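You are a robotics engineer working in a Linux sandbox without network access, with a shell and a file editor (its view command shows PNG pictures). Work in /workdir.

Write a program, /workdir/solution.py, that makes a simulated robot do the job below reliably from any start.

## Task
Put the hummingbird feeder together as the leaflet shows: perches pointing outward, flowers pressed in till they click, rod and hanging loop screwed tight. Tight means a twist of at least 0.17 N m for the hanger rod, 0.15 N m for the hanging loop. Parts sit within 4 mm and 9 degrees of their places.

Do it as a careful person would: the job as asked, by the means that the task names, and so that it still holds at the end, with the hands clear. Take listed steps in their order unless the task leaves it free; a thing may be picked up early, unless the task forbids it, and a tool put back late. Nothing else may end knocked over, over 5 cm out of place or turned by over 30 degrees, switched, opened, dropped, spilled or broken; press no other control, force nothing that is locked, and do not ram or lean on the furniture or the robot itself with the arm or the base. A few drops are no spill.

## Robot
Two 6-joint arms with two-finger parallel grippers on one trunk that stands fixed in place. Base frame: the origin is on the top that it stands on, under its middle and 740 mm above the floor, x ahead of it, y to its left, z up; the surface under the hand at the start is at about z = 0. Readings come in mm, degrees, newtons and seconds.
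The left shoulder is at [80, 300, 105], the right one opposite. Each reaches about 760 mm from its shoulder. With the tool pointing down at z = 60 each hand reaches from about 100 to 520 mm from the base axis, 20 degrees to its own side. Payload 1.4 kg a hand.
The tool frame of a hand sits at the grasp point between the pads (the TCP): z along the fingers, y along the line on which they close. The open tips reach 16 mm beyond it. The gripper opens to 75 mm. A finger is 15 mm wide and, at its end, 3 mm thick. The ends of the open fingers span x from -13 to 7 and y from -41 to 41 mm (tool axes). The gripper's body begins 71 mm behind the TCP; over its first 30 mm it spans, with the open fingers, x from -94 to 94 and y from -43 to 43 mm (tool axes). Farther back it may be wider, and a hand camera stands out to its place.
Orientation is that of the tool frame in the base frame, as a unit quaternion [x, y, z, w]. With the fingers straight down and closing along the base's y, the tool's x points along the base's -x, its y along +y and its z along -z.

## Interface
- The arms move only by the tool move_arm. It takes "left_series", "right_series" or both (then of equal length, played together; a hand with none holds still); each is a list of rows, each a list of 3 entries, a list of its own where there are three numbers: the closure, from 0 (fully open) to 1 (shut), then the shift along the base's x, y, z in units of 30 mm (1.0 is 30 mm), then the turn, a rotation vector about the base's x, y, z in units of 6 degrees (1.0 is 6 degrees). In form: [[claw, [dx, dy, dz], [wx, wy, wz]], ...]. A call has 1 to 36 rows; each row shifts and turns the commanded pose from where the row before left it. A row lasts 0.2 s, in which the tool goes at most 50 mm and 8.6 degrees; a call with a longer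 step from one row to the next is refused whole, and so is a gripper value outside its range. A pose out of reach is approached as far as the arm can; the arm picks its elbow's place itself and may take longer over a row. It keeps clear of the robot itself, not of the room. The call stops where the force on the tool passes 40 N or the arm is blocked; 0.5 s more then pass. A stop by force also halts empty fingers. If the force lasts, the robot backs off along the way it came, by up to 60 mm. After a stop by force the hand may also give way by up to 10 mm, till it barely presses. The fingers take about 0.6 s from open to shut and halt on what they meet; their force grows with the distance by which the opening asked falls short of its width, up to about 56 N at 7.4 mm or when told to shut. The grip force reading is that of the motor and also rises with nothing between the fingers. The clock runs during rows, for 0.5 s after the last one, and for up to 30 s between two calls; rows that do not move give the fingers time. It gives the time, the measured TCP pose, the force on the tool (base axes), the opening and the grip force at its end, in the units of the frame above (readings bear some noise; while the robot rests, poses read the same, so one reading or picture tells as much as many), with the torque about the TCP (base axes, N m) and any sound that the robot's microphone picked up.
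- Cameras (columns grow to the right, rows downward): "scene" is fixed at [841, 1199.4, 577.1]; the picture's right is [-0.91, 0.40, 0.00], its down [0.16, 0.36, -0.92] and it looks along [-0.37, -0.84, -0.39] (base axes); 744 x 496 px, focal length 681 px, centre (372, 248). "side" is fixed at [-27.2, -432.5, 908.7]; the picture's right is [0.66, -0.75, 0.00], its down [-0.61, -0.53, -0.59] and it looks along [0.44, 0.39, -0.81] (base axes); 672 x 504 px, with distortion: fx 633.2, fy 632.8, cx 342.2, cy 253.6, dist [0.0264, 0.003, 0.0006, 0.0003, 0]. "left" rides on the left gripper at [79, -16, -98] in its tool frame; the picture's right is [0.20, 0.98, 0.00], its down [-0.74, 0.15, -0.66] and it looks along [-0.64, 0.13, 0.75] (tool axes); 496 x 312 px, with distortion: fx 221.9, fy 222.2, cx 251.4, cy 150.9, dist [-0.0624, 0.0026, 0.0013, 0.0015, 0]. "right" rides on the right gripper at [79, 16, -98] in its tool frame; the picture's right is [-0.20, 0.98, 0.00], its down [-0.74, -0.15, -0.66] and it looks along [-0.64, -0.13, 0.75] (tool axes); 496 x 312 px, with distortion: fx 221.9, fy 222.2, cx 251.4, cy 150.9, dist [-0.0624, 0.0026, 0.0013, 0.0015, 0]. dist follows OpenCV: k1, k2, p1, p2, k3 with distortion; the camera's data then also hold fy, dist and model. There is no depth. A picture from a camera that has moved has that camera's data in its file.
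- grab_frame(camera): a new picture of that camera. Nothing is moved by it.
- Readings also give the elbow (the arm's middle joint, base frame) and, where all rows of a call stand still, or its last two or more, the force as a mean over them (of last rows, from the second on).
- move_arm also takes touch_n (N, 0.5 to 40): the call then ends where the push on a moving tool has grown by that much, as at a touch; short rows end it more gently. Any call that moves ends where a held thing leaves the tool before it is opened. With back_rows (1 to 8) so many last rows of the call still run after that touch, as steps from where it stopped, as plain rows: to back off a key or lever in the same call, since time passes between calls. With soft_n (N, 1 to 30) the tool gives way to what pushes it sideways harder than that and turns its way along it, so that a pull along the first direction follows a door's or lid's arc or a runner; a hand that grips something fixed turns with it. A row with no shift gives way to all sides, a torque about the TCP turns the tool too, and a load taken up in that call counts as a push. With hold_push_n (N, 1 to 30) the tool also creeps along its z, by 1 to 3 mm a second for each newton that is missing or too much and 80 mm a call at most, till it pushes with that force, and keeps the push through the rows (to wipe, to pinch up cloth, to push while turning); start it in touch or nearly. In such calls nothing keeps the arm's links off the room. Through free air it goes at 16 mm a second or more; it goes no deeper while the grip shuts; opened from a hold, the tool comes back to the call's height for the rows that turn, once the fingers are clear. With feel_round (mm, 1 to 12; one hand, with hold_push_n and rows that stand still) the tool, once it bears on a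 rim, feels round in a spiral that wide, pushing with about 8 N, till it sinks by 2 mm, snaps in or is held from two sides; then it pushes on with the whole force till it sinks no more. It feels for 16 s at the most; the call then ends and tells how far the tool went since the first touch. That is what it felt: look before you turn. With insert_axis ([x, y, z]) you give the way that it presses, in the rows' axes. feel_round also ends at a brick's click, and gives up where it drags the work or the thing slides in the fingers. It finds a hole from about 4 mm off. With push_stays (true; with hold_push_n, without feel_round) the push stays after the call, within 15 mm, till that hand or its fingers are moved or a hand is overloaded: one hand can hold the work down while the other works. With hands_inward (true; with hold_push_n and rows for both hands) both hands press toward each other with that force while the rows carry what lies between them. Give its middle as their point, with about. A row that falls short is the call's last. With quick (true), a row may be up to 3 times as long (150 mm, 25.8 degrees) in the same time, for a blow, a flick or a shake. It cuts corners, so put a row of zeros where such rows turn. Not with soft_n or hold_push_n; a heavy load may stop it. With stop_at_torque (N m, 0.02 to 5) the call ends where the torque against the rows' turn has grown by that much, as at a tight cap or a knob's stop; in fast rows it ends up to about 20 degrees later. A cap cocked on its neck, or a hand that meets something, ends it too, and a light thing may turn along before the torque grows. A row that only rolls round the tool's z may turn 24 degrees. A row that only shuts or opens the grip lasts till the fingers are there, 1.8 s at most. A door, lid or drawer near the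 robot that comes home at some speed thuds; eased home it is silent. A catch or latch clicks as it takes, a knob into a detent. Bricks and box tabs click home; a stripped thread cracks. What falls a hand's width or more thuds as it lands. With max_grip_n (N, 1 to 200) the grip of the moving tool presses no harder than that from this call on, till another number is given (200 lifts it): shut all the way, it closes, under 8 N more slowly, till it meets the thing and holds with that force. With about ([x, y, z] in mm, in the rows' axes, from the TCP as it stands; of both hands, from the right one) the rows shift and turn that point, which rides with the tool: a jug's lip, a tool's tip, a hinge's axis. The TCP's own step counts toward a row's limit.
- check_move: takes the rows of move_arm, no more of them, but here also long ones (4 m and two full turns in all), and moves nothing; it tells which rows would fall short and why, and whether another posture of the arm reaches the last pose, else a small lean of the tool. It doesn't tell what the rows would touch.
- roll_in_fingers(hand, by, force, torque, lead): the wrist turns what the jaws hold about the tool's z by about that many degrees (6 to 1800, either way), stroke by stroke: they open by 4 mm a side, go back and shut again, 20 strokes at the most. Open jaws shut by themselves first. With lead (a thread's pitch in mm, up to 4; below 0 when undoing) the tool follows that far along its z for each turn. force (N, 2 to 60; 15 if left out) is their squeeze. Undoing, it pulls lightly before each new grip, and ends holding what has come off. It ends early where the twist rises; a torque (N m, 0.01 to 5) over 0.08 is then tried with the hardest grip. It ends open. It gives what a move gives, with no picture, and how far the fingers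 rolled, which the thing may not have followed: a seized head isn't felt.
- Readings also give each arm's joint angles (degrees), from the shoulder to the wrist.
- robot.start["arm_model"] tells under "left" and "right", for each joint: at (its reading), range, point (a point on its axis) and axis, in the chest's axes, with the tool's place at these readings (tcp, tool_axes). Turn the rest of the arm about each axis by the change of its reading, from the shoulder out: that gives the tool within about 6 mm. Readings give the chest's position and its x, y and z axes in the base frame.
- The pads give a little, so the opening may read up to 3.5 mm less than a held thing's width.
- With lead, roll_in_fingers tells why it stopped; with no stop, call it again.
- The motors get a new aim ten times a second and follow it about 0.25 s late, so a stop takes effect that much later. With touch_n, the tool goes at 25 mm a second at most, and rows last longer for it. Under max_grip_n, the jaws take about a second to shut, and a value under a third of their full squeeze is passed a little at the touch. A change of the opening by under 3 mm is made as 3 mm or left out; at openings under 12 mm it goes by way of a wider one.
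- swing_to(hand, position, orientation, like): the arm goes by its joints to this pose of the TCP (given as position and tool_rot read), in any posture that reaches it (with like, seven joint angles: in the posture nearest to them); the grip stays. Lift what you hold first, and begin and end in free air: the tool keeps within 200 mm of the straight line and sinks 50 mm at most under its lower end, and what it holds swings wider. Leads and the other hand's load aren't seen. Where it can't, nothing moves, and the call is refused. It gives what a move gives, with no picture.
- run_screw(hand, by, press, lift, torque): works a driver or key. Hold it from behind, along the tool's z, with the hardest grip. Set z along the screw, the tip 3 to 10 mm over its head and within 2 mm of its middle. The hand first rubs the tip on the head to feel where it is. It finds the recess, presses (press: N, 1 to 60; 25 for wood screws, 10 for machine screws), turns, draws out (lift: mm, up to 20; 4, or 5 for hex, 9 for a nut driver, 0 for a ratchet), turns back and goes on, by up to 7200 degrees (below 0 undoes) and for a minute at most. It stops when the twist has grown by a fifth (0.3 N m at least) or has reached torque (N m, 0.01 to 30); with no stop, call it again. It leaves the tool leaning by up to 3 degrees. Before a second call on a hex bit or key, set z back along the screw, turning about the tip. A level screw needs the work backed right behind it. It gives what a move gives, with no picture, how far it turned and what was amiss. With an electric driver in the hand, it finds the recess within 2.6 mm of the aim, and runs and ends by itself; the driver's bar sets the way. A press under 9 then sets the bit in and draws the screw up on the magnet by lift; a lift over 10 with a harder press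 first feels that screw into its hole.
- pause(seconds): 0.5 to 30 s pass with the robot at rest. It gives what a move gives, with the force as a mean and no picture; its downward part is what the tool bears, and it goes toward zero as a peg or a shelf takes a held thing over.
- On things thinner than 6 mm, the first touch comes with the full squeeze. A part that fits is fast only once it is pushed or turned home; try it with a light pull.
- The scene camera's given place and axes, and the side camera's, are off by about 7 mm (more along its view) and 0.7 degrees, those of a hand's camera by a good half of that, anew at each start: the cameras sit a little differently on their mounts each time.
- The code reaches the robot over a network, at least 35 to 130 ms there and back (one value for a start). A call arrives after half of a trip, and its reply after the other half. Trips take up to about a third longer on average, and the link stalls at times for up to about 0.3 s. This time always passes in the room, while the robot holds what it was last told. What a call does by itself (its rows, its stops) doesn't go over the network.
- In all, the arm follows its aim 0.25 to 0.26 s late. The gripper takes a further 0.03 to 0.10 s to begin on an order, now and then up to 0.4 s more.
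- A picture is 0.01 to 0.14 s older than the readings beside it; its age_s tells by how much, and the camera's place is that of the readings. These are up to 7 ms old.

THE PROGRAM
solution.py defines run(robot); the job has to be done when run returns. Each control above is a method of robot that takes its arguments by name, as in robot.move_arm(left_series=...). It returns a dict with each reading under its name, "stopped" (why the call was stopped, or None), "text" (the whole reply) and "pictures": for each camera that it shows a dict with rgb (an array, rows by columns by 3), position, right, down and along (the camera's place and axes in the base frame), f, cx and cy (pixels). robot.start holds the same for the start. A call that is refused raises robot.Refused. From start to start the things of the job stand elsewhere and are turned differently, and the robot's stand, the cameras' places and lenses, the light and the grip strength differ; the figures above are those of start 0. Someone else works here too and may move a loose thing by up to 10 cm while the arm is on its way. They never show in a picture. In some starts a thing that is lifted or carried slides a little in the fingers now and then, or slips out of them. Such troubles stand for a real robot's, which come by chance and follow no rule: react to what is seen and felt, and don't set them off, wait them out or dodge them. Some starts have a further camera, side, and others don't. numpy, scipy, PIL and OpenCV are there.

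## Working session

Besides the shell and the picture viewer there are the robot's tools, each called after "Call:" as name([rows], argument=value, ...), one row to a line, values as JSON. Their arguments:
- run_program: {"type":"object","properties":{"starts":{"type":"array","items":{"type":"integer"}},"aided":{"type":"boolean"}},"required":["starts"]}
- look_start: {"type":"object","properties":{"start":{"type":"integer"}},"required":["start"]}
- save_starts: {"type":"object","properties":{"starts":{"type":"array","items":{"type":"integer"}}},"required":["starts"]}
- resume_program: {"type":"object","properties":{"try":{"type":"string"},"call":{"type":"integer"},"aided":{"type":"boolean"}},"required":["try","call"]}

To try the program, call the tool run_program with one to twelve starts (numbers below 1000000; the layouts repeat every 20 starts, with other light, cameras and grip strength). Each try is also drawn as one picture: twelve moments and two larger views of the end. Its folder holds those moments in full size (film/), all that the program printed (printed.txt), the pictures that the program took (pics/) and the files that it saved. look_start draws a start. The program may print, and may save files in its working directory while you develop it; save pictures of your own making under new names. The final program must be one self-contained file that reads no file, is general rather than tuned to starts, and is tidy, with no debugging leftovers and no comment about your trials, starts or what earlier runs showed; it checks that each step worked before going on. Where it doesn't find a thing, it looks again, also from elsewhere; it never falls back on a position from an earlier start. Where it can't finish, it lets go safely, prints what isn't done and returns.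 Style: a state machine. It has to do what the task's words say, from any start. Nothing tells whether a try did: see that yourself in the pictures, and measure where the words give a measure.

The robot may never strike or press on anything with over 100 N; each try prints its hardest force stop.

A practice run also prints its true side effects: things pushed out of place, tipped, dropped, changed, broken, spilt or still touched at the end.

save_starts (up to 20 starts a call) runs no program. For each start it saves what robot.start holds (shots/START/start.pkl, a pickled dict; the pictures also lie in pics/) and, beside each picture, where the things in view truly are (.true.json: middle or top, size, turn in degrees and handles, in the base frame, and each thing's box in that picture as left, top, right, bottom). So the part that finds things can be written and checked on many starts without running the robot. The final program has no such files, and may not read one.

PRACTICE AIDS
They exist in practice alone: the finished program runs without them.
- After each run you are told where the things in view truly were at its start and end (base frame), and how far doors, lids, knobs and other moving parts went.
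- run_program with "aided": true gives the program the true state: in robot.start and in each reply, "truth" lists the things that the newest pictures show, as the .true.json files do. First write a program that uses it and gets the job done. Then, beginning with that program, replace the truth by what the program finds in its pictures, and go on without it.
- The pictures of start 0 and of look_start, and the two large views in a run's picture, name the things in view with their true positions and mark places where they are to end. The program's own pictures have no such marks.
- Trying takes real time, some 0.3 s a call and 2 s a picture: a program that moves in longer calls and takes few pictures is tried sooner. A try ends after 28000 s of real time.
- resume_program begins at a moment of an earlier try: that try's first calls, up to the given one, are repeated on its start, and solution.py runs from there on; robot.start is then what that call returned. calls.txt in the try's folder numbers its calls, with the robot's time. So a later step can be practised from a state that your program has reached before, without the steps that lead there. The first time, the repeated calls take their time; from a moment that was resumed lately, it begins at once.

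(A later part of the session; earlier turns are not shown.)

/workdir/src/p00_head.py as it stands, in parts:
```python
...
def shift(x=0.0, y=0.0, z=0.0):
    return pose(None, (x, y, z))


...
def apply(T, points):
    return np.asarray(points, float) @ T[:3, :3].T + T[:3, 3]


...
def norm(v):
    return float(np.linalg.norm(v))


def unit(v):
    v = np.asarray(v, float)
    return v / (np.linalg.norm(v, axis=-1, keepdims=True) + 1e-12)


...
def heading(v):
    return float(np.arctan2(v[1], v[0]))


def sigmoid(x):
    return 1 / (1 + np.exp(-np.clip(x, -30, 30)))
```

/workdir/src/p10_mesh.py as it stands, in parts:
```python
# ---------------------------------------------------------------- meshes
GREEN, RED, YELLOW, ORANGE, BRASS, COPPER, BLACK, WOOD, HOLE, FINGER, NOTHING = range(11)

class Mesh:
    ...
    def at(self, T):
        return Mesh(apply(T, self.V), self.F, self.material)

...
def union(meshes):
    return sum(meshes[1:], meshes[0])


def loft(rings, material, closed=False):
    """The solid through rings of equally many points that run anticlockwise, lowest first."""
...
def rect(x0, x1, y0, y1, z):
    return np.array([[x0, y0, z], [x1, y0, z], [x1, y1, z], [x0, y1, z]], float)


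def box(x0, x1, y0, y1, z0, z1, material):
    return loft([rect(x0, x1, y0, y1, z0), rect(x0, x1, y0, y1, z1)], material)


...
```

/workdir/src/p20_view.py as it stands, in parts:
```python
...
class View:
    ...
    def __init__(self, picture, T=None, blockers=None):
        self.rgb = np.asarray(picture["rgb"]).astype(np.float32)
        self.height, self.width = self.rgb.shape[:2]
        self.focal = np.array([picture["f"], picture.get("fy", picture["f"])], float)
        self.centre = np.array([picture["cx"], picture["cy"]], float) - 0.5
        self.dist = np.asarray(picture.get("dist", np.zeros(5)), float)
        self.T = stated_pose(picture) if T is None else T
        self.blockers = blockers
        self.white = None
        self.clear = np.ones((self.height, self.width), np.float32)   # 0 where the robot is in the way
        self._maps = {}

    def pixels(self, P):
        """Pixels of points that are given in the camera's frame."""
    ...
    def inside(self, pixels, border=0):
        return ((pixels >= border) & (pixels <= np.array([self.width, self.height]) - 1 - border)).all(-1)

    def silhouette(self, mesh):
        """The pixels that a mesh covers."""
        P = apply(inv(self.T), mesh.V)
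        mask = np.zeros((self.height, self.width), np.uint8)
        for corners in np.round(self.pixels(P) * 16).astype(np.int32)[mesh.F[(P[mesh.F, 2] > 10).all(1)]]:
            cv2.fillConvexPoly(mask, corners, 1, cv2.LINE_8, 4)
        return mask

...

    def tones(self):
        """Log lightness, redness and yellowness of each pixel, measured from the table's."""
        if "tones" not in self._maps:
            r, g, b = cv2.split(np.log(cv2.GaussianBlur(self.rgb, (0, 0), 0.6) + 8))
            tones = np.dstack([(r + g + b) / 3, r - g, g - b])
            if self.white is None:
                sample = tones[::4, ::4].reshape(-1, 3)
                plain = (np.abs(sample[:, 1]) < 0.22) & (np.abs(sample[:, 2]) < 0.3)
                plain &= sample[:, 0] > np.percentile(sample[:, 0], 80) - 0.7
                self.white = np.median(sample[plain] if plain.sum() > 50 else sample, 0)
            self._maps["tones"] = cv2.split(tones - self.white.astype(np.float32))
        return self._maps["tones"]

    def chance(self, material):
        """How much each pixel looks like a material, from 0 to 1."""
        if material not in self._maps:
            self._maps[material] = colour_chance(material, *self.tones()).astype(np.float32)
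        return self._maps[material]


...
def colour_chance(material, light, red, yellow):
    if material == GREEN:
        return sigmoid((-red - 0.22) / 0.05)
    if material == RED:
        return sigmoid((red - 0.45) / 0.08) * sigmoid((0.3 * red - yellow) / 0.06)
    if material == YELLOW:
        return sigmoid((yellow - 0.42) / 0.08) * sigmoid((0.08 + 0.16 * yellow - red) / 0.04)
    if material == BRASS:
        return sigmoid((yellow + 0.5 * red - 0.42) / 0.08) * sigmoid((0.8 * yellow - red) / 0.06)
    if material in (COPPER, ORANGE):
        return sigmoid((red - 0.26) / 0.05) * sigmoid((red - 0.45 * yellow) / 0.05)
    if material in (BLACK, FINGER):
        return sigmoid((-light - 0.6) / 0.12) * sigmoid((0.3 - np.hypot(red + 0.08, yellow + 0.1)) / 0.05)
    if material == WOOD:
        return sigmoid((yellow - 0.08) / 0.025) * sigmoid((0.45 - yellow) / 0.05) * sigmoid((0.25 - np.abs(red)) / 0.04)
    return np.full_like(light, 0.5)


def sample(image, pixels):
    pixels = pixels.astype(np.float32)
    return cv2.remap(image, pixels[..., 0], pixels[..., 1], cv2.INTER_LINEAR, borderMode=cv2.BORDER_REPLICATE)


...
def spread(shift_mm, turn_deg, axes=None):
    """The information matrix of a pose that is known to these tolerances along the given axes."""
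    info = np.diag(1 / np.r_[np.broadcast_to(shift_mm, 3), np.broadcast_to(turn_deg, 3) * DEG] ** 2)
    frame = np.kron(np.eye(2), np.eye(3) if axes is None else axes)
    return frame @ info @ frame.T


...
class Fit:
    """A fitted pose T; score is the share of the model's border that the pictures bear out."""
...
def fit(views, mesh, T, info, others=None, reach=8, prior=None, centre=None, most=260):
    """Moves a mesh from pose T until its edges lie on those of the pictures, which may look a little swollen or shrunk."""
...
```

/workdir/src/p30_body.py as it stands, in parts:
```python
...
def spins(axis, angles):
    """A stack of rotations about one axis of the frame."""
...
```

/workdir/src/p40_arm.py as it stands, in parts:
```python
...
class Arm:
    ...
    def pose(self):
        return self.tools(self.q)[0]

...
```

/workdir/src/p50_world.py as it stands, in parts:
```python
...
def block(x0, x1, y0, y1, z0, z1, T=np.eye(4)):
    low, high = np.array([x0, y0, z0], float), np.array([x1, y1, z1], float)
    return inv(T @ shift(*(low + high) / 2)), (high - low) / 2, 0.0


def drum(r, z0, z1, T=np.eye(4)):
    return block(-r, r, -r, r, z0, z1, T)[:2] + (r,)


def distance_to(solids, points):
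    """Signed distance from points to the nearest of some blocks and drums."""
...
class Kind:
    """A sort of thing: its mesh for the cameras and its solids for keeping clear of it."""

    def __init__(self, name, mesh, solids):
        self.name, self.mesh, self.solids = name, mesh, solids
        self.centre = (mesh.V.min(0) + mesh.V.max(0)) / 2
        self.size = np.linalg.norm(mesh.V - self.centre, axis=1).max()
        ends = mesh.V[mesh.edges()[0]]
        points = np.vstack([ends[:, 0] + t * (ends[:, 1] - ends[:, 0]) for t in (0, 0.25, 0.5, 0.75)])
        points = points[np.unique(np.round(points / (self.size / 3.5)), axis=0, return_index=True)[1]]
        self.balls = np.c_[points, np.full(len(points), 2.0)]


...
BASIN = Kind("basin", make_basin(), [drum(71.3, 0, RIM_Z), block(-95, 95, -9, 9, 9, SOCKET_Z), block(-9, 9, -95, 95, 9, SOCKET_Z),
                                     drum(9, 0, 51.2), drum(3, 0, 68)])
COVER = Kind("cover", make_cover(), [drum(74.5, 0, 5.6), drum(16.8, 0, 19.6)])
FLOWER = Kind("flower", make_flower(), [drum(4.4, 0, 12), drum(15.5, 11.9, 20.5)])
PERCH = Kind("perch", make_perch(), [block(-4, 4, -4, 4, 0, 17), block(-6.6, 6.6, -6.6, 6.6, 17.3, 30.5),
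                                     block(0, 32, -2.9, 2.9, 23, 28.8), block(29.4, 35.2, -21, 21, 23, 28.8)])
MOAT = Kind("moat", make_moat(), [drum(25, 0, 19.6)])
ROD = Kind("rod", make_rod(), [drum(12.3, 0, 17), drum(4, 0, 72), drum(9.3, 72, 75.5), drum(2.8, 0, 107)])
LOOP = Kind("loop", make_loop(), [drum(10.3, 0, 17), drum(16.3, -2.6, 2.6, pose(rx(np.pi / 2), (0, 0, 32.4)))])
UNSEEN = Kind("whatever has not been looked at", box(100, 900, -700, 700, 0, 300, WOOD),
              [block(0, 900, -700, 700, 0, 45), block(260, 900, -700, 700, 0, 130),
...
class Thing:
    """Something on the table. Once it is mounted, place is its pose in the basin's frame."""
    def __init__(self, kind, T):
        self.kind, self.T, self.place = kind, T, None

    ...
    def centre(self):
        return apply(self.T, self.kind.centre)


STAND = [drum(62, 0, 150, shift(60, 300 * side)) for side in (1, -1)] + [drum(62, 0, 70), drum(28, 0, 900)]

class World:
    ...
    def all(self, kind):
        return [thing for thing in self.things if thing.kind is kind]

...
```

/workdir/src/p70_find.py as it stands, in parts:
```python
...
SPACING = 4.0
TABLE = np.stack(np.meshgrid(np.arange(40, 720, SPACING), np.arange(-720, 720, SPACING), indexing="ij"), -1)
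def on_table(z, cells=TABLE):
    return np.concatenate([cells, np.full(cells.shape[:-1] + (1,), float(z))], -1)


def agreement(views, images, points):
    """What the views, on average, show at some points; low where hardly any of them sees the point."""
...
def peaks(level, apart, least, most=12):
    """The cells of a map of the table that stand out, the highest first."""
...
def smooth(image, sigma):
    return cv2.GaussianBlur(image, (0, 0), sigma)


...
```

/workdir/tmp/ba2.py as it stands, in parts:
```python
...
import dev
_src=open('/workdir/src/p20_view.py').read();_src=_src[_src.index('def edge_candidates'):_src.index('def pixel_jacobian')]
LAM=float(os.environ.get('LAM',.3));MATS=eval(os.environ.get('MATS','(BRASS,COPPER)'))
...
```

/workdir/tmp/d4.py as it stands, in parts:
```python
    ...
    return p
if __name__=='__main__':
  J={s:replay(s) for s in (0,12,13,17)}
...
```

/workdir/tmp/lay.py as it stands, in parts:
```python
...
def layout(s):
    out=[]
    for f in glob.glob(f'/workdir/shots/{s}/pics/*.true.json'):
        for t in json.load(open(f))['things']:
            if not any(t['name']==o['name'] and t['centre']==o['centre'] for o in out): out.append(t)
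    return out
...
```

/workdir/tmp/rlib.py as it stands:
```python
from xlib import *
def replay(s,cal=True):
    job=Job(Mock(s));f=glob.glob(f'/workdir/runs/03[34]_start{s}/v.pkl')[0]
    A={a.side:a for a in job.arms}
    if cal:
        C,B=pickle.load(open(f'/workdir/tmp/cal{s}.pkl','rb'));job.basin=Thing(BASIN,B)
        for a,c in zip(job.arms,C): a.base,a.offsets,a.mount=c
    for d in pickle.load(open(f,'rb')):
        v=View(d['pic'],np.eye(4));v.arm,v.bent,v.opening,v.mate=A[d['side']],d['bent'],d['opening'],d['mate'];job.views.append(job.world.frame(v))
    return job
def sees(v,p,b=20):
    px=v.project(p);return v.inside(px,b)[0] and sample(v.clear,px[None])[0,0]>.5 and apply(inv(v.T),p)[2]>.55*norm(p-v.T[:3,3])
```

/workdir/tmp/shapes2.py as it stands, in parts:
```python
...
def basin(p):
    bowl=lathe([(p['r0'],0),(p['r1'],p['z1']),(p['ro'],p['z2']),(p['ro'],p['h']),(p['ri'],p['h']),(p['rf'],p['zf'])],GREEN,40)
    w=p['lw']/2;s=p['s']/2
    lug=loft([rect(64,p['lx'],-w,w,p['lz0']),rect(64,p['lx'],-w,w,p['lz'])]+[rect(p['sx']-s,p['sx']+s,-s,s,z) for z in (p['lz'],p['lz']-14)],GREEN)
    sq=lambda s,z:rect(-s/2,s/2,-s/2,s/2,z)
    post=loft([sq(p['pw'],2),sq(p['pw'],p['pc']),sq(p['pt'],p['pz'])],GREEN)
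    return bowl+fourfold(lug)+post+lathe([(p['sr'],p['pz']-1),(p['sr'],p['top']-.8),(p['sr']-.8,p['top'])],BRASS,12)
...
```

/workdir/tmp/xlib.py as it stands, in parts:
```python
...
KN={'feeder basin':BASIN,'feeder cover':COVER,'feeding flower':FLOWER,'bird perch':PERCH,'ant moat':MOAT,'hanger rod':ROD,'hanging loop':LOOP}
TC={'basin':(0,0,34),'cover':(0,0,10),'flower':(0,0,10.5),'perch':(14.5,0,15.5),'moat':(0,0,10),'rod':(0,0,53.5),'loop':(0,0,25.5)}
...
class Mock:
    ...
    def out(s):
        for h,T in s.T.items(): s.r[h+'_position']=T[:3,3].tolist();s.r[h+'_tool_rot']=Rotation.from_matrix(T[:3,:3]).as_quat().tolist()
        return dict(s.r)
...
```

View /workdir/tmp/m.png

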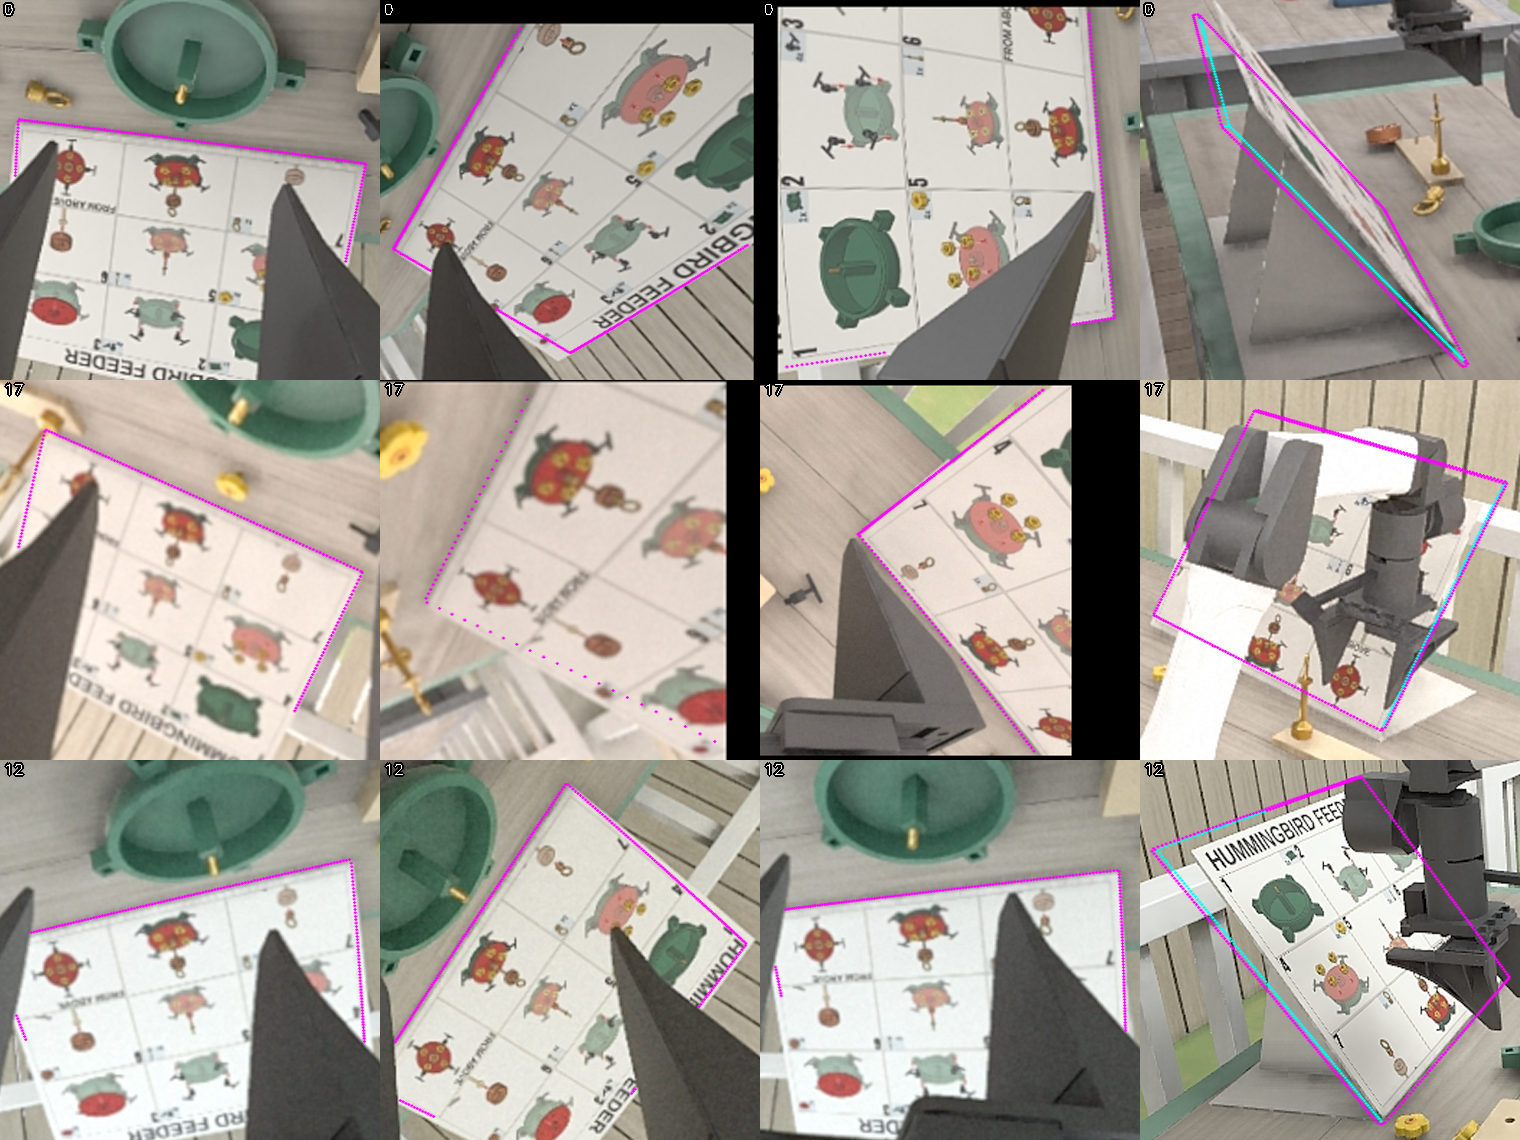

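```bash
cd /workdir/tmp; cat > d6.py <<'E'
from rlib import *
for s in (0,4,12,17):
    job=replay(s)
    for a in job.arms:
        vs=[v for v in job.views if v.arm is a];[v.tones() for v in vs];w=np.array([v.white for v in vs])
        fing=[np.median(v.rgb[cv2.erode(v.silhouette(v.blockers.at(v.T)),np.ones((9,9),np.uint8))>0]) for v in vs]
        print(s,a.name,'L',np.exp(w[:,0]).astype(int),'sd r,y',w[:,1:].std(0).round(3),'mean',[int(v.rgb.mean()) for v in vs])
E
python d6.py
```

```text
0 left L [127 125 116 117 115 134 139 133 148 135 139 140 137 138] sd r,y [0. 0.] mean [106, 104, 96, 93, 90, 112, 119, 111, 117, 100, 104, 109, 117, 113]
0 right L [146 143 150 147 141 165 143 140 133 156 154 134 133 136] sd r,y [0. 0.] mean [118, 110, 117, 114, 108, 135, 109, 115, 111, 121, 121, 107, 100, 106]
4 left L [137 150 152 145 139 146 161 151 150 168 162 137 158 160] sd r,y [0.   0.01] mean [114, 124, 125, 116, 115, 122, 121, 125, 123, 131, 130, 115, 125, 130]
4 right L [168 166 163 158 167 175 164 162 152 147 154 154 164 150] sd r,y [0. 0.] mean [137, 132, 131, 127, 131, 148, 129, 132, 118, 117, 119, 123, 129, 121]
12 left L [157 166 169 142 150 184 154 153 154 156 153 151 156 164] sd r,y [0.   0.01] mean [130, 132, 136, 117, 124, 147, 132, 118, 124, 123, 118, 115, 124, 132]
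12 right L [153 149 145 145 147 142 119 155 147 134 118 130 128 151] sd r,y [0. 0.] mean [125, 113, 110, 119, 117, 114, 95, 118, 123, 106, 97, 100, 100, 125]
17 left L [159 168 183 163 151 167 164 166 167 184 178 173 184 158] sd r,y [0. 0.] mean [126, 139, 151, 131, 123, 138, 134, 132, 136, 143, 138, 129, 137, 123]
17 right L [188 181 182 190 172 209 193 176 170 178 185 193 179 166] sd r,y [0. 0.] mean [151, 143, 146, 148, 130, 173, 150, 130, 133, 131, 140, 151, 140, 129]
```

```bash
cd /workdir; python - <<'E'
s=open('src/p10_mesh.py').read()
s=s.replace("WOOD, HOLE, FINGER, NOTHING = range(11)","WOOD, PAPER, HOLE, FINGER, NOTHING = range(12)");open('src/p10_mesh.py','w').write(s)
s=open('src/p20_view.py').read()
s=s.replace('''    return np.full_like(light, 0.5)''','''    if material == PAPER:
        return sigmoid((light - 0.12) / 0.1) * sigmoid((0.06 - yellow) / 0.025)
    return np.full_like(light, 0.5)''');open('src/p20_view.py','w').write(s)
s=open('src/p50_world.py').read()
s=s.replace('''UNSEEN = Kind''','''TRAY = Kind("tray", box(-58, 58, -115, 115, 0, 22, WOOD), [block(-58, 58, -115, 115, 0, 22)])
BOARD = Kind("board", box(-25, 25, -85, 85, 0, 12, WOOD), [block(-25, 25, -85, 85, 0, 12)] + [drum(2.5, 0, 21, shift(y=y)) for y in (-60, 60)])
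LEAFLET = Kind("leaflet", loft([rect(0, 5, -210, 210, 0), rect(186, 191, -210, 210, 265)], PAPER),
               [block(-4, 150, -214, 214, 0, 335, pose(ry(35 * DEG)))])
UNSEEN = Kind''').replace('''STAND = [drum(62, 0, 150, shift(60, 300 * side)) for side in (1, -1)] + [drum(62, 0, 70), drum(28, 0, 900)]''',
'''STAND = [drum(62, 0, 70), drum(28, 0, 900)] + [solid for T in (shift(60, 300), shift(60, -300))
                                               for solid in (drum(62, 0, 150, T), block(-38, 38, -102, 102, 0, 22, T))]''')
open('src/p50_world.py','w').write(s)
s=open('src/p70_find.py').read()
s+='''

def edge_probes(start, end, inward):
    """Points (x, y, z, weight) along both sides of an edge; those on the thing count for it, the others against."""
    line = np.linspace(start, end, int(norm(np.subtract(end, start)) / 12) + 1)
    return np.vstack([np.c_[line + k * np.array(inward), np.full(len(line), np.sign(k))] for k in (-14, -6, 6, 14)])


def rim_probes(kind):
    x, y, z = kind.mesh.V.max(0)
    return np.vstack([edge_probes((s * x, -y, z), (s * x, y, z), (-s, 0, 0)) for s in (1, -1)]
                     + [edge_probes((-x, s * y, z), (x, s * y, z), (0, -s, 0)) for s in (1, -1)])


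FURNISHINGS = [(TRAY, rim_probes(TRAY), range(-90, 90, 3)), (BOARD, rim_probes(BOARD), range(-90, 90, 3)),
               (LEAFLET, np.vstack([edge_probes((0, -210, 2), (0, 210, 2), (1, 0, 0))]
                                   + [edge_probes((0.7 * z - 12, s * 210, z), (0.7 * z + 12, s * 210, z), (0, -s, 0))
                                      for s in (1, -1) for z in (20, 45, 70)]), range(-45, 45, 2))]


def find_furnishing(views, kind, probes, turns):
    """Slides the probes of a large thing over the table; returns the best pose and how well it suits."""
    images = [view.chance(kind.mesh.material[0]) for view in views]
    levels = {z: agreement(views, images, on_table(z)) for z in set(probes[:, 2])}
    best, half = (0.0, None), int(kind.size / SPACING) + 6
    for turn in turns:
        cells = np.round((probes[:, :3] @ rz(turn * DEG).T)[:, :2] / SPACING).astype(int) + half
        score = 0
        for z, level in levels.items():
            kernel, rows = np.zeros((2 * half + 1,) * 2), probes[:, 2] == z
            np.add.at(kernel, tuple(cells[rows].T), probes[rows, 3])
            score = score + cv2.filter2D(level, -1, kernel * 2 / len(probes), borderType=cv2.BORDER_CONSTANT)
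        if score.max() > best[0]:
            best = score.max(), pose(rz(turn * DEG), (*TABLE[np.unravel_index(score.argmax(), score.shape)], 0))
    return best
'''
open('src/p70_find.py','w').write(s)
s=open('tmp/rlib.py').read()
s=s.replace('''    return job
''','''    for a in job.arms:
        vs=[v for v in job.views if v.arm is a];[v.tones() for v in vs];a.white=np.median([v.white for v in vs],0)
        for v in vs: v.white=a.white;v._maps={}
    return job
''');open('tmp/rlib.py','w').write(s)
E
cd tmp; cat > d7.py <<'E'
from rlib import *
for s in range(int(sys.argv[1]),20,2):
    job=replay(s);t0=time.time();out=[]
    for k,p,tu in FURNISHINGS:
        sc,T=find_furnishing(job.views,k,p,tu)
        f=fit([v for v in job.views if sees(v,apply(T,k.centre*[1,1,.3]),-30)][:8],k.mesh,T,spread((6,6,.01),(.01,.01,3)),reach=8)
        for v in job.views: v.clear*=1-cv2.dilate(v.silhouette(k.mesh.at(f.T)),np.ones((5,5)))*v.chance(k.mesh.material[0])
        out.append('%s %.2f/%.2f %s %.1f'%(k.name,sc,f.score,apply(f.T,[96*(k is LEAFLET),0,0])[:2].round(),heading(f.T[:3,0])/DEG))
    print(s,' | '.join(out),[(t['centre'][:2],t['yaw']+90) for t in layout(s) if 'leaf' in t['name']],'%.1fs'%(time.time()-t0))
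E
python d7.py 0 > a.txt & python d7.py 1 > b.txt; wait; cat a.txt b.txt | sort -n
```

```text
0 tray 0.58/0.90 [390. 290.] 0.1 | board 0.62/0.76 [ 470. -271.] -0.3 | leaflet 0.60/0.54 [670.  14.] -1.8 [([672.0, 12.0], -2.0)] 4.6s
1 tray 0.55/0.84 [389. 190.] -0.1 | board 0.57/0.75 [ 469. -370.] -0.0 | leaflet 0.44/0.47 [667. -98.] -1.7 [([666.0, -94.0], -2.0)] 4.7s
2 tray 0.39/0.83 [340. 240.] 0.1 | board 0.49/0.82 [ 419. -321.] -0.0 | leaflet 0.62/0.53 [624. -66.] 2.5 [([626.0, -65.0], 2.0)] 4.0s
3 tray 0.52/0.80 [389. 190.] 0.0 | board 0.58/0.64 [ 470. -370.] 0.4 | leaflet 0.54/0.44 [674.   3.] -3.9 [([669.0, -3.0], -4.0)] 3.9s
4 tray 0.54/0.81 [389. 190.] 0.0 | board 0.52/0.54 [ 470. -371.] 0.4 | leaflet 0.44/0.28 [ 657. -161.] -1.1 [([655.0, -160.0], -1.0)] 4.2s
5 tray 0.56/0.91 [391. 290.] -0.3 | board 0.57/0.79 [ 469. -271.] 0.0 | leaflet 0.41/0.48 [671.  96.] -5.2 [([668.0, 95.0], -5.0)] 4.0s
6 tray 0.49/0.72 [388. 191.] -0.1 | board 0.50/0.68 [ 469. -370.] 0.2 | leaflet 0.59/0.40 [656.  -0.] 0.5 [([658.0, 2.0], 1.0)] 5.0s
7 tray 0.43/0.81 [390. 390.] -0.2 | board 0.49/0.68 [ 470. -170.] -0.3 | leaflet 0.49/0.74 [644.  67.] -0.3 [([644.0, 66.0], 0.0)] 4.9s
8 tray 0.34/0.80 [390. 390.] -0.0 | board 0.46/0.66 [ 470. -171.] -0.2 | leaflet 0.58/0.58 [662.  82.] 6.1 [] 4.6s
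9 tray 0.39/0.76 [390. 390.] 0.0 | board 0.37/0.67 [ 470. -171.] -0.1 | leaflet 0.39/0.48 [671. 107.] -2.1 [] 4.3s
10 tray 0.57/0.94 [389. 289.] 0.1 | board 0.55/0.79 [ 471. -271.] 0.3 | leaflet 0.45/0.38 [674. -27.] 0.7 [([672.0, -31.0], 0.0)] 4.7s
11 tray 0.50/0.88 [339. 240.] 0.2 | board 0.56/0.72 [ 420. -320.] 0.3 | leaflet 0.51/0.45 [588.  52.] 2.1 [([588.0, 52.0], 2.0)] 4.6s
12 tray 0.55/0.85 [340. 440.] -0.2 | board 0.58/0.72 [ 418. -119.] -0.0 | leaflet 0.63/0.53 [619. 162.] 3.3 [([620.0, 158.0], 3.0)] 3.7s
13 tray 0.50/0.80 [389.  90.] 0.1 | board 0.48/0.46 [ 468. -470.] -0.3 | leaflet 0.60/0.56 [ 679. -170.] 0.6 [] 4.0s
14 tray 0.53/0.81 [388. 340.] 0.2 | board 0.58/0.73 [ 471. -220.] 0.2 | leaflet 0.44/0.31 [641. -14.] -2.3 [([639.0, -13.0], -2.0)] 5.5s
15 tray 0.56/0.79 [341. 241.] -0.5 | board 0.56/0.70 [ 418. -320.] -0.3 | leaflet 0.41/0.28 [592. -32.] -1.4 [([590.0, -29.0], -1.0)] 5.5s
16 tray 0.51/0.84 [391. 290.] -0.4 | board 0.45/0.66 [ 467. -270.] -0.5 | leaflet 0.40/0.30 [665. -27.] -1.9 [([660.0, -22.0], 0.0)] 5.0s
17 tray 0.52/0.79 [338. 290.] 0.2 | board 0.51/0.63 [ 421. -270.] 0.3 | leaflet 0.48/0.24 [603. -72.] -5.4 [([604.0, -73.0], -6.0)] 5.0s
18 tray 0.53/0.83 [390. 191.] -0.2 | board 0.57/0.61 [ 467. -370.] -0.4 | leaflet 0.59/0.46 [610. -89.] 0.3 [([609.0, -86.0], 1.0)] 5.5s
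19 tray 0.50/0.86 [391. 190.] -0.4 | board 0.60/0.70 [ 468. -372.] -0.3 | leaflet 0.61/0.53 [ 679. -109.] -0.1 [([677.0, -102.0], 0.0)] 5.9s
```

```bash
cd /workdir; python - <<'E'
s=open('src/p20_view.py').read()
s=s.replace('''        self._maps = {}

''','''        self.known = np.zeros_like(self.clear)                        # 1 where a thing that has been found shows
        self._maps = {}

''',1)
s=s.replace('''        for corners in np.round(self.pixels(P) * 16).astype(np.int32)[mesh.F[(P[mesh.F, 2] > 10).all(1)]]:
''','''        facing = (mesh.N * (mesh.V[mesh.F[:, 0]] - self.T[:3, 3])).sum(1) < 0
        for corners in np.round(self.pixels(P) * 16).astype(np.int32)[mesh.F[facing & (P[mesh.F, 2] > 10).all(1)]]:
''')
s=s.replace('''    def tones(self):''','''    def explain(self, mesh):
        """Marks the pixels that a mesh accounts for."""
        mask = cv2.dilate(self.silhouette(mesh), np.ones((5, 5), np.uint8)).astype(np.float32)
        self.known = np.maximum(self.known, mask * self.chance(WOOD) if mesh.material[0] == WOOD else mask * (mesh.material[0] != PAPER))

    def news(self, material):
        return self.chance(material) * (1 - self.known)

    def worth(self, point):
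        """How good a look this view has of a point; 0 if it doesn't see it."""
        P = apply(inv(self.T), point)
        pixel = self.pixels(P[None])
        if P[2] < 0.55 * norm(P) or not self.inside(pixel, 4)[0]:
            return 0.0
        around = pixel + np.array([[0, 0], [1, 0], [-1, 0], [0, 1], [0, -1]]) * 14 * self.focal / P[2]
        return float((sample(self.clear, around[None])[0] * self.inside(around)).mean() ** 2 * 200 / max(norm(P), 120))

    def tones(self):''')
open('src/p20_view.py','w').write(s)
s=open('src/p50_world.py').read()
s=s.replace('''    def __init__(self, name, mesh, solids):
        self.name, self.mesh, self.solids = name, mesh, solids
''','''    def __init__(self, name, mesh, solids, repeat=0):
        self.name, self.mesh, self.solids, self.material = name, mesh, solids, mesh.material[0]
        self.repeat = repeat   # degrees about its axis after which it looks the same; 0 if it is round
''')
s=s.replace("drum(3, 0, 68)])","drum(3, 0, 68)], 90)").replace("drum(16.8, 0, 19.6)])","drum(16.8, 0, 19.6)], 90)").replace("drum(15.5, 11.9, 20.5)])","drum(15.5, 11.9, 20.5)], 72)").replace("23, 28.8)])\nMOAT","23, 28.8)], 360)\nMOAT").replace("(0, 0, 32.4)))])","(0, 0, 32.4)))], 180)")
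open('src/p50_world.py','w').write(s)
s=open('src/p70_find.py').read()
s=s.replace("view.chance(kind.mesh.material[0])","view.news(kind.material)")
s+='''

def attitudes(kind):
    """Ways in which a part may be turned, about 17 degrees apart."""
    k = np.arange(150)
    tilts = spins(2, k * 2.39996) @ spins(1, np.arccos(1 - 2 * k / k[-1])) @ spins(2, -k * 2.39996)
    return (tilts[:, None] @ spins(2, np.arange(0, max(kind.repeat, 1), 18) * DEG)).reshape(-1, 4, 4)


def surface_points(mesh, count):
    """Points spread evenly over a mesh, a little way under its surface."""
    random = np.random.default_rng(0)
    corners = mesh.V[mesh.F]
    area = np.linalg.norm(np.cross(corners[:, 1] - corners[:, 0], corners[:, 2] - corners[:, 0]), axis=1)
    faces = random.choice(len(area), 20 * count, p=area / area.sum())
    points = (random.dirichlet(np.ones(3), len(faces))[:, :, None] * corners[faces]).sum(1) - mesh.N[faces]
    chosen, away = [], np.full(len(points), np.inf)
    while len(chosen) < count:
        chosen.append(points[away.argmax()])
        away = np.minimum(away, np.linalg.norm(points - chosen[-1], axis=1))
    return np.array(chosen)


def best_views(views, point, count):
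    """Some good views of a point, from different directions."""
    worth, sight = np.array([view.worth(point) for view in views]), unit([view.T[:3, 3] - point for view in views])
    chosen = []
    while len(chosen) < count and worth.max() > 0.1:
        k = int(worth.argmax())
        chosen.append(views[k])
        worth *= 1 - 0.5 * np.exp(-(1 - sight @ sight[k]) / 0.05)
        worth[k] = 0
    return chosen


def coverage(views, gains, mesh):
    """The area (square mm) of its own colour that a mesh covers, less that of other colours, as the views have it."""
    middle = mesh.V.mean(0)
    return np.mean([cv2.sumElems(gain * view.silhouette(mesh))[0] * (apply(inv(view.T), middle)[2] / view.focal[0]) ** 2
                    for view, gain in zip(views, gains)])


def likely_poses(views, kind, spot, count):
    """Poses near a spot on the table in which a part lies best within what the views show of its colour."""
    voxel, slack = kind.size / 12, 7
    side, height = np.arange(-13 - slack, 14 + slack) * voxel, np.arange(26 + int(40 / voxel) + 1) * voxel
    grid = np.stack(np.meshgrid(spot[0] + side, spot[1] + side, height, indexing="ij"), -1)
    volume = agreement(views, [smooth(view.news(kind.material), 0.8) for view in views], grid.reshape(len(side), -1, 3))
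    volume, strides = volume.astype(np.float32).ravel(), np.array([len(side) * len(height), len(height), 1])
    poses = attitudes(kind)
    poses[:, :2, 3] = -(poses[:, :2, :3] @ kind.centre)
    poses[:, 2, 3] = -(poses[:, 2, :3] @ kind.mesh.V.T).min(1)
    points = surface_points(kind.mesh, 40) @ poses[:, :3, :3].transpose(0, 2, 1) + poses[:, None, :3, 3]
    cells = np.round(points / voxel + (13 + slack, 13 + slack, 0)).astype(int) @ strides
    steps = np.array(list(itertools.product(range(-slack, slack + 1), range(-slack, slack + 1), {round(z / voxel) for z in (0, 6, 12, 22, 40)})))
    scores = np.array([volume[cells + step @ strides].mean(1) - 0.04 * (step[2] > 0) for step in steps])
    poses[:, :3, 3] += steps[scores.argmax(0)] * voxel + (*spot[:2], 0)
    return poses[np.argsort(-scores.max(0))[:count]]


def locate(views, kind, spot, others):
    """Fits a part near a spot on the table, however it lies. The score also says how much of its colour it has."""
    views = best_views(views, np.r_[spot[:2], 12], 6)
    if len(views) < 2:
        return Fit(None)
    poses, views = likely_poses(views, kind, spot, 70), views[:4]
    gains = [(2 * view.chance(kind.material) - 1) * view.clear * (1 - view.known) for view in views]
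    poses = sorted(poses, key=lambda T: -coverage(views, gains, kind.mesh.at(T)))[:6]
    fits = [fit(views, kind.mesh, T, spread(6, 15), others, reach=4, most=160) for T in poses]
    covers = [coverage(views, gains, kind.mesh.at(found.T)) for found in fits]
    found, cover = max(zip(fits, covers), key=lambda pair: pair[0].score + pair[1] / max(max(covers), 1))
    found.fill = 0.5 + 0.5 * cover / max(coverage(views, [view.clear for view in views], kind.mesh.at(found.T)), 1)
    return found


def colour_peaks(views, kind, most):
    """Spots on the table where the views agree on something of a part's colour that is not yet accounted for."""
    images = [smooth(view.news(kind.material), 1.0) for view in views]
    level = np.max([agreement(views, images, on_table(z)) for z in (5, 16, 28, 44)], 0) ** 2
    level = smooth(level * (distance_to(STAND, on_table(5).reshape(-1, 3)) > 6).reshape(level.shape), 0.3 * kind.size / SPACING)
    return [(TABLE[cell], level[cell]) for cell in peaks(level, 1.3 * kind.size, 0.02, most)]
'''
open('src/p70_find.py','w').write(s)
E
cd tmp; cat > d8.py <<'E'
from rlib import *
def furnish(job):
    W=job.world;W.things=[job.basin]
    for v in job.views: v.explain(BASIN.mesh.at(job.basin.T))
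    for k,p,tu in FURNISHINGS:
        sc,T=find_furnishing(job.views,k,p,tu)
        f=fit(best_views(job.views,apply(T,k.centre*[1,1,.3]),8),k.mesh,T,spread((6,6,.01),(.01,.01,3)),reach=8)
        W.things.append(Thing(k,f.T))
        for v in job.views: v.explain(k.mesh.at(f.T))
def terr(s,k,T):
    L=[t for t in layout(s) if KN.get(t['name']) is k];c=apply(T,TC[k.name]);t=min(L,key=lambda t:norm(c-t['centre']))
    return '%.0fmm t%.0f/%.0f'%(norm(c-t['centre']),np.arccos(np.clip(T[2,2],-1,1))/DEG,t['tilt'])
if __name__=='__main__':
  for s in map(int,sys.argv[1:]):
    job=replay(s);furnish(job);W=job.world;print('start',s)
    for k,n in ((COVER,1),(MOAT,1),(ROD,1),(FLOWER,4),(LOOP,1),(PERCH,4)):
        t0=time.time();P=colour_peaks(job.views,k,n+2);R=[]
        for spot,lv in P:
            others=[t.kind.mesh.at(t.T) for t in W.things if norm(t.centre[:2]-spot)<t.kind.size+k.size+20 and t.kind is not LEAFLET]
            f=locate(job.views,k,spot,union(others) if others else None)
            if f.T is not None: R.append((f,lv))
        print(' ',k.name,'%.0fs'%(time.time()-t0),' | '.join('%.2f s%.2f f%.2f %s'%(lv,f.score,f.fill,terr(s,k,f.T)) for f,lv in R))
        for f,_ in sorted(R,key=lambda r:-r[0].score-r[0].fill)[:n]:
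            W.things.append(Thing(k,f.T))
            for v in job.views: v.explain(k.mesh.at(f.T))
E
python d8.py 0 12 > a.txt & python d8.py 13 17 > b.txt; wait; cat a.txt b.txt
```

```text
start 0
  cover 4s 0.80 s0.89 f0.88 12mm t179/0 | 0.16 s0.13 f0.10 459mm t56/0 | 0.16 s0.08 f0.34 47mm t152/0
  moat 4s 0.80 s0.57 f0.62 403mm t118/15 | 0.76 s0.95 f0.75 1mm t164/15 | 0.72 s0.38 f0.64 276mm t68/15
  rod 5s 0.47 s0.27 f0.62 505mm t79/0 | 0.44 s0.31 f0.59 576mm t92/0 | 0.39 s0.29 f0.68 371mm t51/0
  flower 6s 0.76 s0.90 f0.80 2mm t178/180 | 0.62 s0.92 f0.69 2mm t1/0 | 0.36 s0.73 f0.74 8mm t100/180 | 0.34 s0.92 f0.69 1mm t1/0 | 0.32 s0.85 f0.68 9mm t173/0 | 0.17 s0.50 f0.55 20mm t58/0
  loop 3s 0.59 s0.87 f0.69 1mm t101/101 | 0.55 s0.45 f0.79 99mm t4/101 | 0.13 s0.36 f0.28 169mm t41/101
  perch 5s 0.62 s0.85 f0.84 3mm t37/37 | 0.51 s0.93 f0.82 2mm t37/37 | 0.49 s0.92 f0.80 2mm t38/37 | 0.45 s0.82 f0.70 3mm t37/37 | 0.19 s0.20 f0.61 899mm t62/37
start 12
  cover 4s 0.81 s0.88 f0.84 2mm t0/0 | 0.19 s0.08 f0.63 30mm t2/0 | 0.16 s0.09 f0.10 430mm t132/0
  moat 5s 0.87 s0.86 f0.87 2mm t177/0 | 0.85 s0.51 f0.66 292mm t43/0 | 0.71 s0.44 f0.60 164mm t115/0
  rod 5s 0.51 s0.29 f0.67 449mm t85/0 | 0.46 s0.32 f0.62 636mm t104/0 | 0.41 s0.29 f0.63 445mm t39/0
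  flower 6s 0.65 s0.75 f0.71 1mm t3/0 | 0.62 s0.78 f0.75 1mm t2/0 | 0.43 s0.78 f0.69 12mm t175/0 | 0.23 s0.40 f0.65 14mm t58/0 | 0.19 s0.48 f0.68 7mm t43/0 | 0.17 s0.04 f0.31 920mm t65/0
  loop 4s 0.47 s0.37 f0.74 91mm t26/103 | 0.34 s0.48 f0.69 6mm t125/103 | 0.13 s0.29 f0.23 334mm t39/103
  perch 4s 0.58 s0.93 f0.81 1mm t75/75 | 0.50 s0.96 f0.68 3mm t38/37 | 0.41 s1.00 f0.75 1mm t37/37
start 13
  cover 4s 0.80 s0.75 f0.79 2mm t0/0 | 0.21 s0.08 f0.67 30mm t3/0 | 0.19 s0.10 f0.47 70mm t32/0
  moat 4s 0.83 s0.95 f0.82 2mm t2/0 | 0.79 s0.52 f0.63 411mm t134/0 | 0.79 s0.50 f0.66 291mm t79/0
  rod 5s 0.50 s0.37 f0.77 639mm t96/0 | 0.46 s0.25 f0.70 387mm t55/0 | 0.43 s0.28 f0.68 418mm t92/0
  flower 6s 0.67 s0.87 f0.73 1mm t2/0 | 0.59 s0.84 f0.75 1mm t1/0 | 0.27 s0.77 f0.72 1mm t4/0 | 0.25 s0.84 f0.75 2mm t0/0 | 0.20 s0.06 f0.42 382mm t115/0 | 0.19 s0.06 f0.45 449mm t91/0
  loop 3s 0.50 s0.71 f0.61 2mm t101/101 | 0.50 s0.48 f0.79 100mm t25/101 | 0.17 s0.71 f0.61 1mm t101/101
  perch 4s 0.54 s0.93 f0.82 1mm t37/37 | 0.50 s0.85 f0.84 1mm t38/37 | 0.44 s0.88 f0.73 1mm t38/37 | 0.40 s0.79 f0.71 2mm t36/37 | 0.19 s0.07 f0.62 344mm t60/37
start 17
  cover 5s 0.84 s0.74 f0.90 2mm t0/0 | 0.22 s0.07 f0.66 36mm t1/0 | 0.13 s0.12 f0.73 32mm t4/0
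  moat 4s 0.80 s0.91 f0.76 1mm t2/0 | 0.70 s0.44 f0.53 391mm t153/0 | 0.63 s0.30 f0.56 288mm t104/0
  rod 5s 0.46 s0.28 f0.65 534mm t106/0 | 0.43 s0.30 f0.78 600mm t98/0 | 0.42 s0.20 f0.59 251mm t99/0
  flower 7s 0.73 s0.82 f0.75 1mm t1/0 | 0.70 s0.70 f0.71 3mm t3/0 | 0.52 s0.71 f0.71 3mm t3/0 | 0.29 s0.47 f0.66 19mm t60/0 | 0.22 s0.69 f0.75 10mm t176/0 | 0.14 s0.46 f0.68 10mm t58/0
  loop 3s 0.50 s0.27 f0.71 177mm t108/101 | 0.41 s0.56 f0.58 25mm t18/101 | 0.10 s0.24 f0.53 794mm t61/101
  perch 5s 0.44 s0.86 f0.69 4mm t37/37 | 0.43 s0.82 f0.70 2mm t24/24 | 0.42 s0.80 f0.66 1mm t37/37 | 0.41 s0.76 f0.60 4mm t37/37 | 0.38 s0.08 f0.93 292mm t165/24 | 0.25 s0.28 f0.55 852mm t167/37
```

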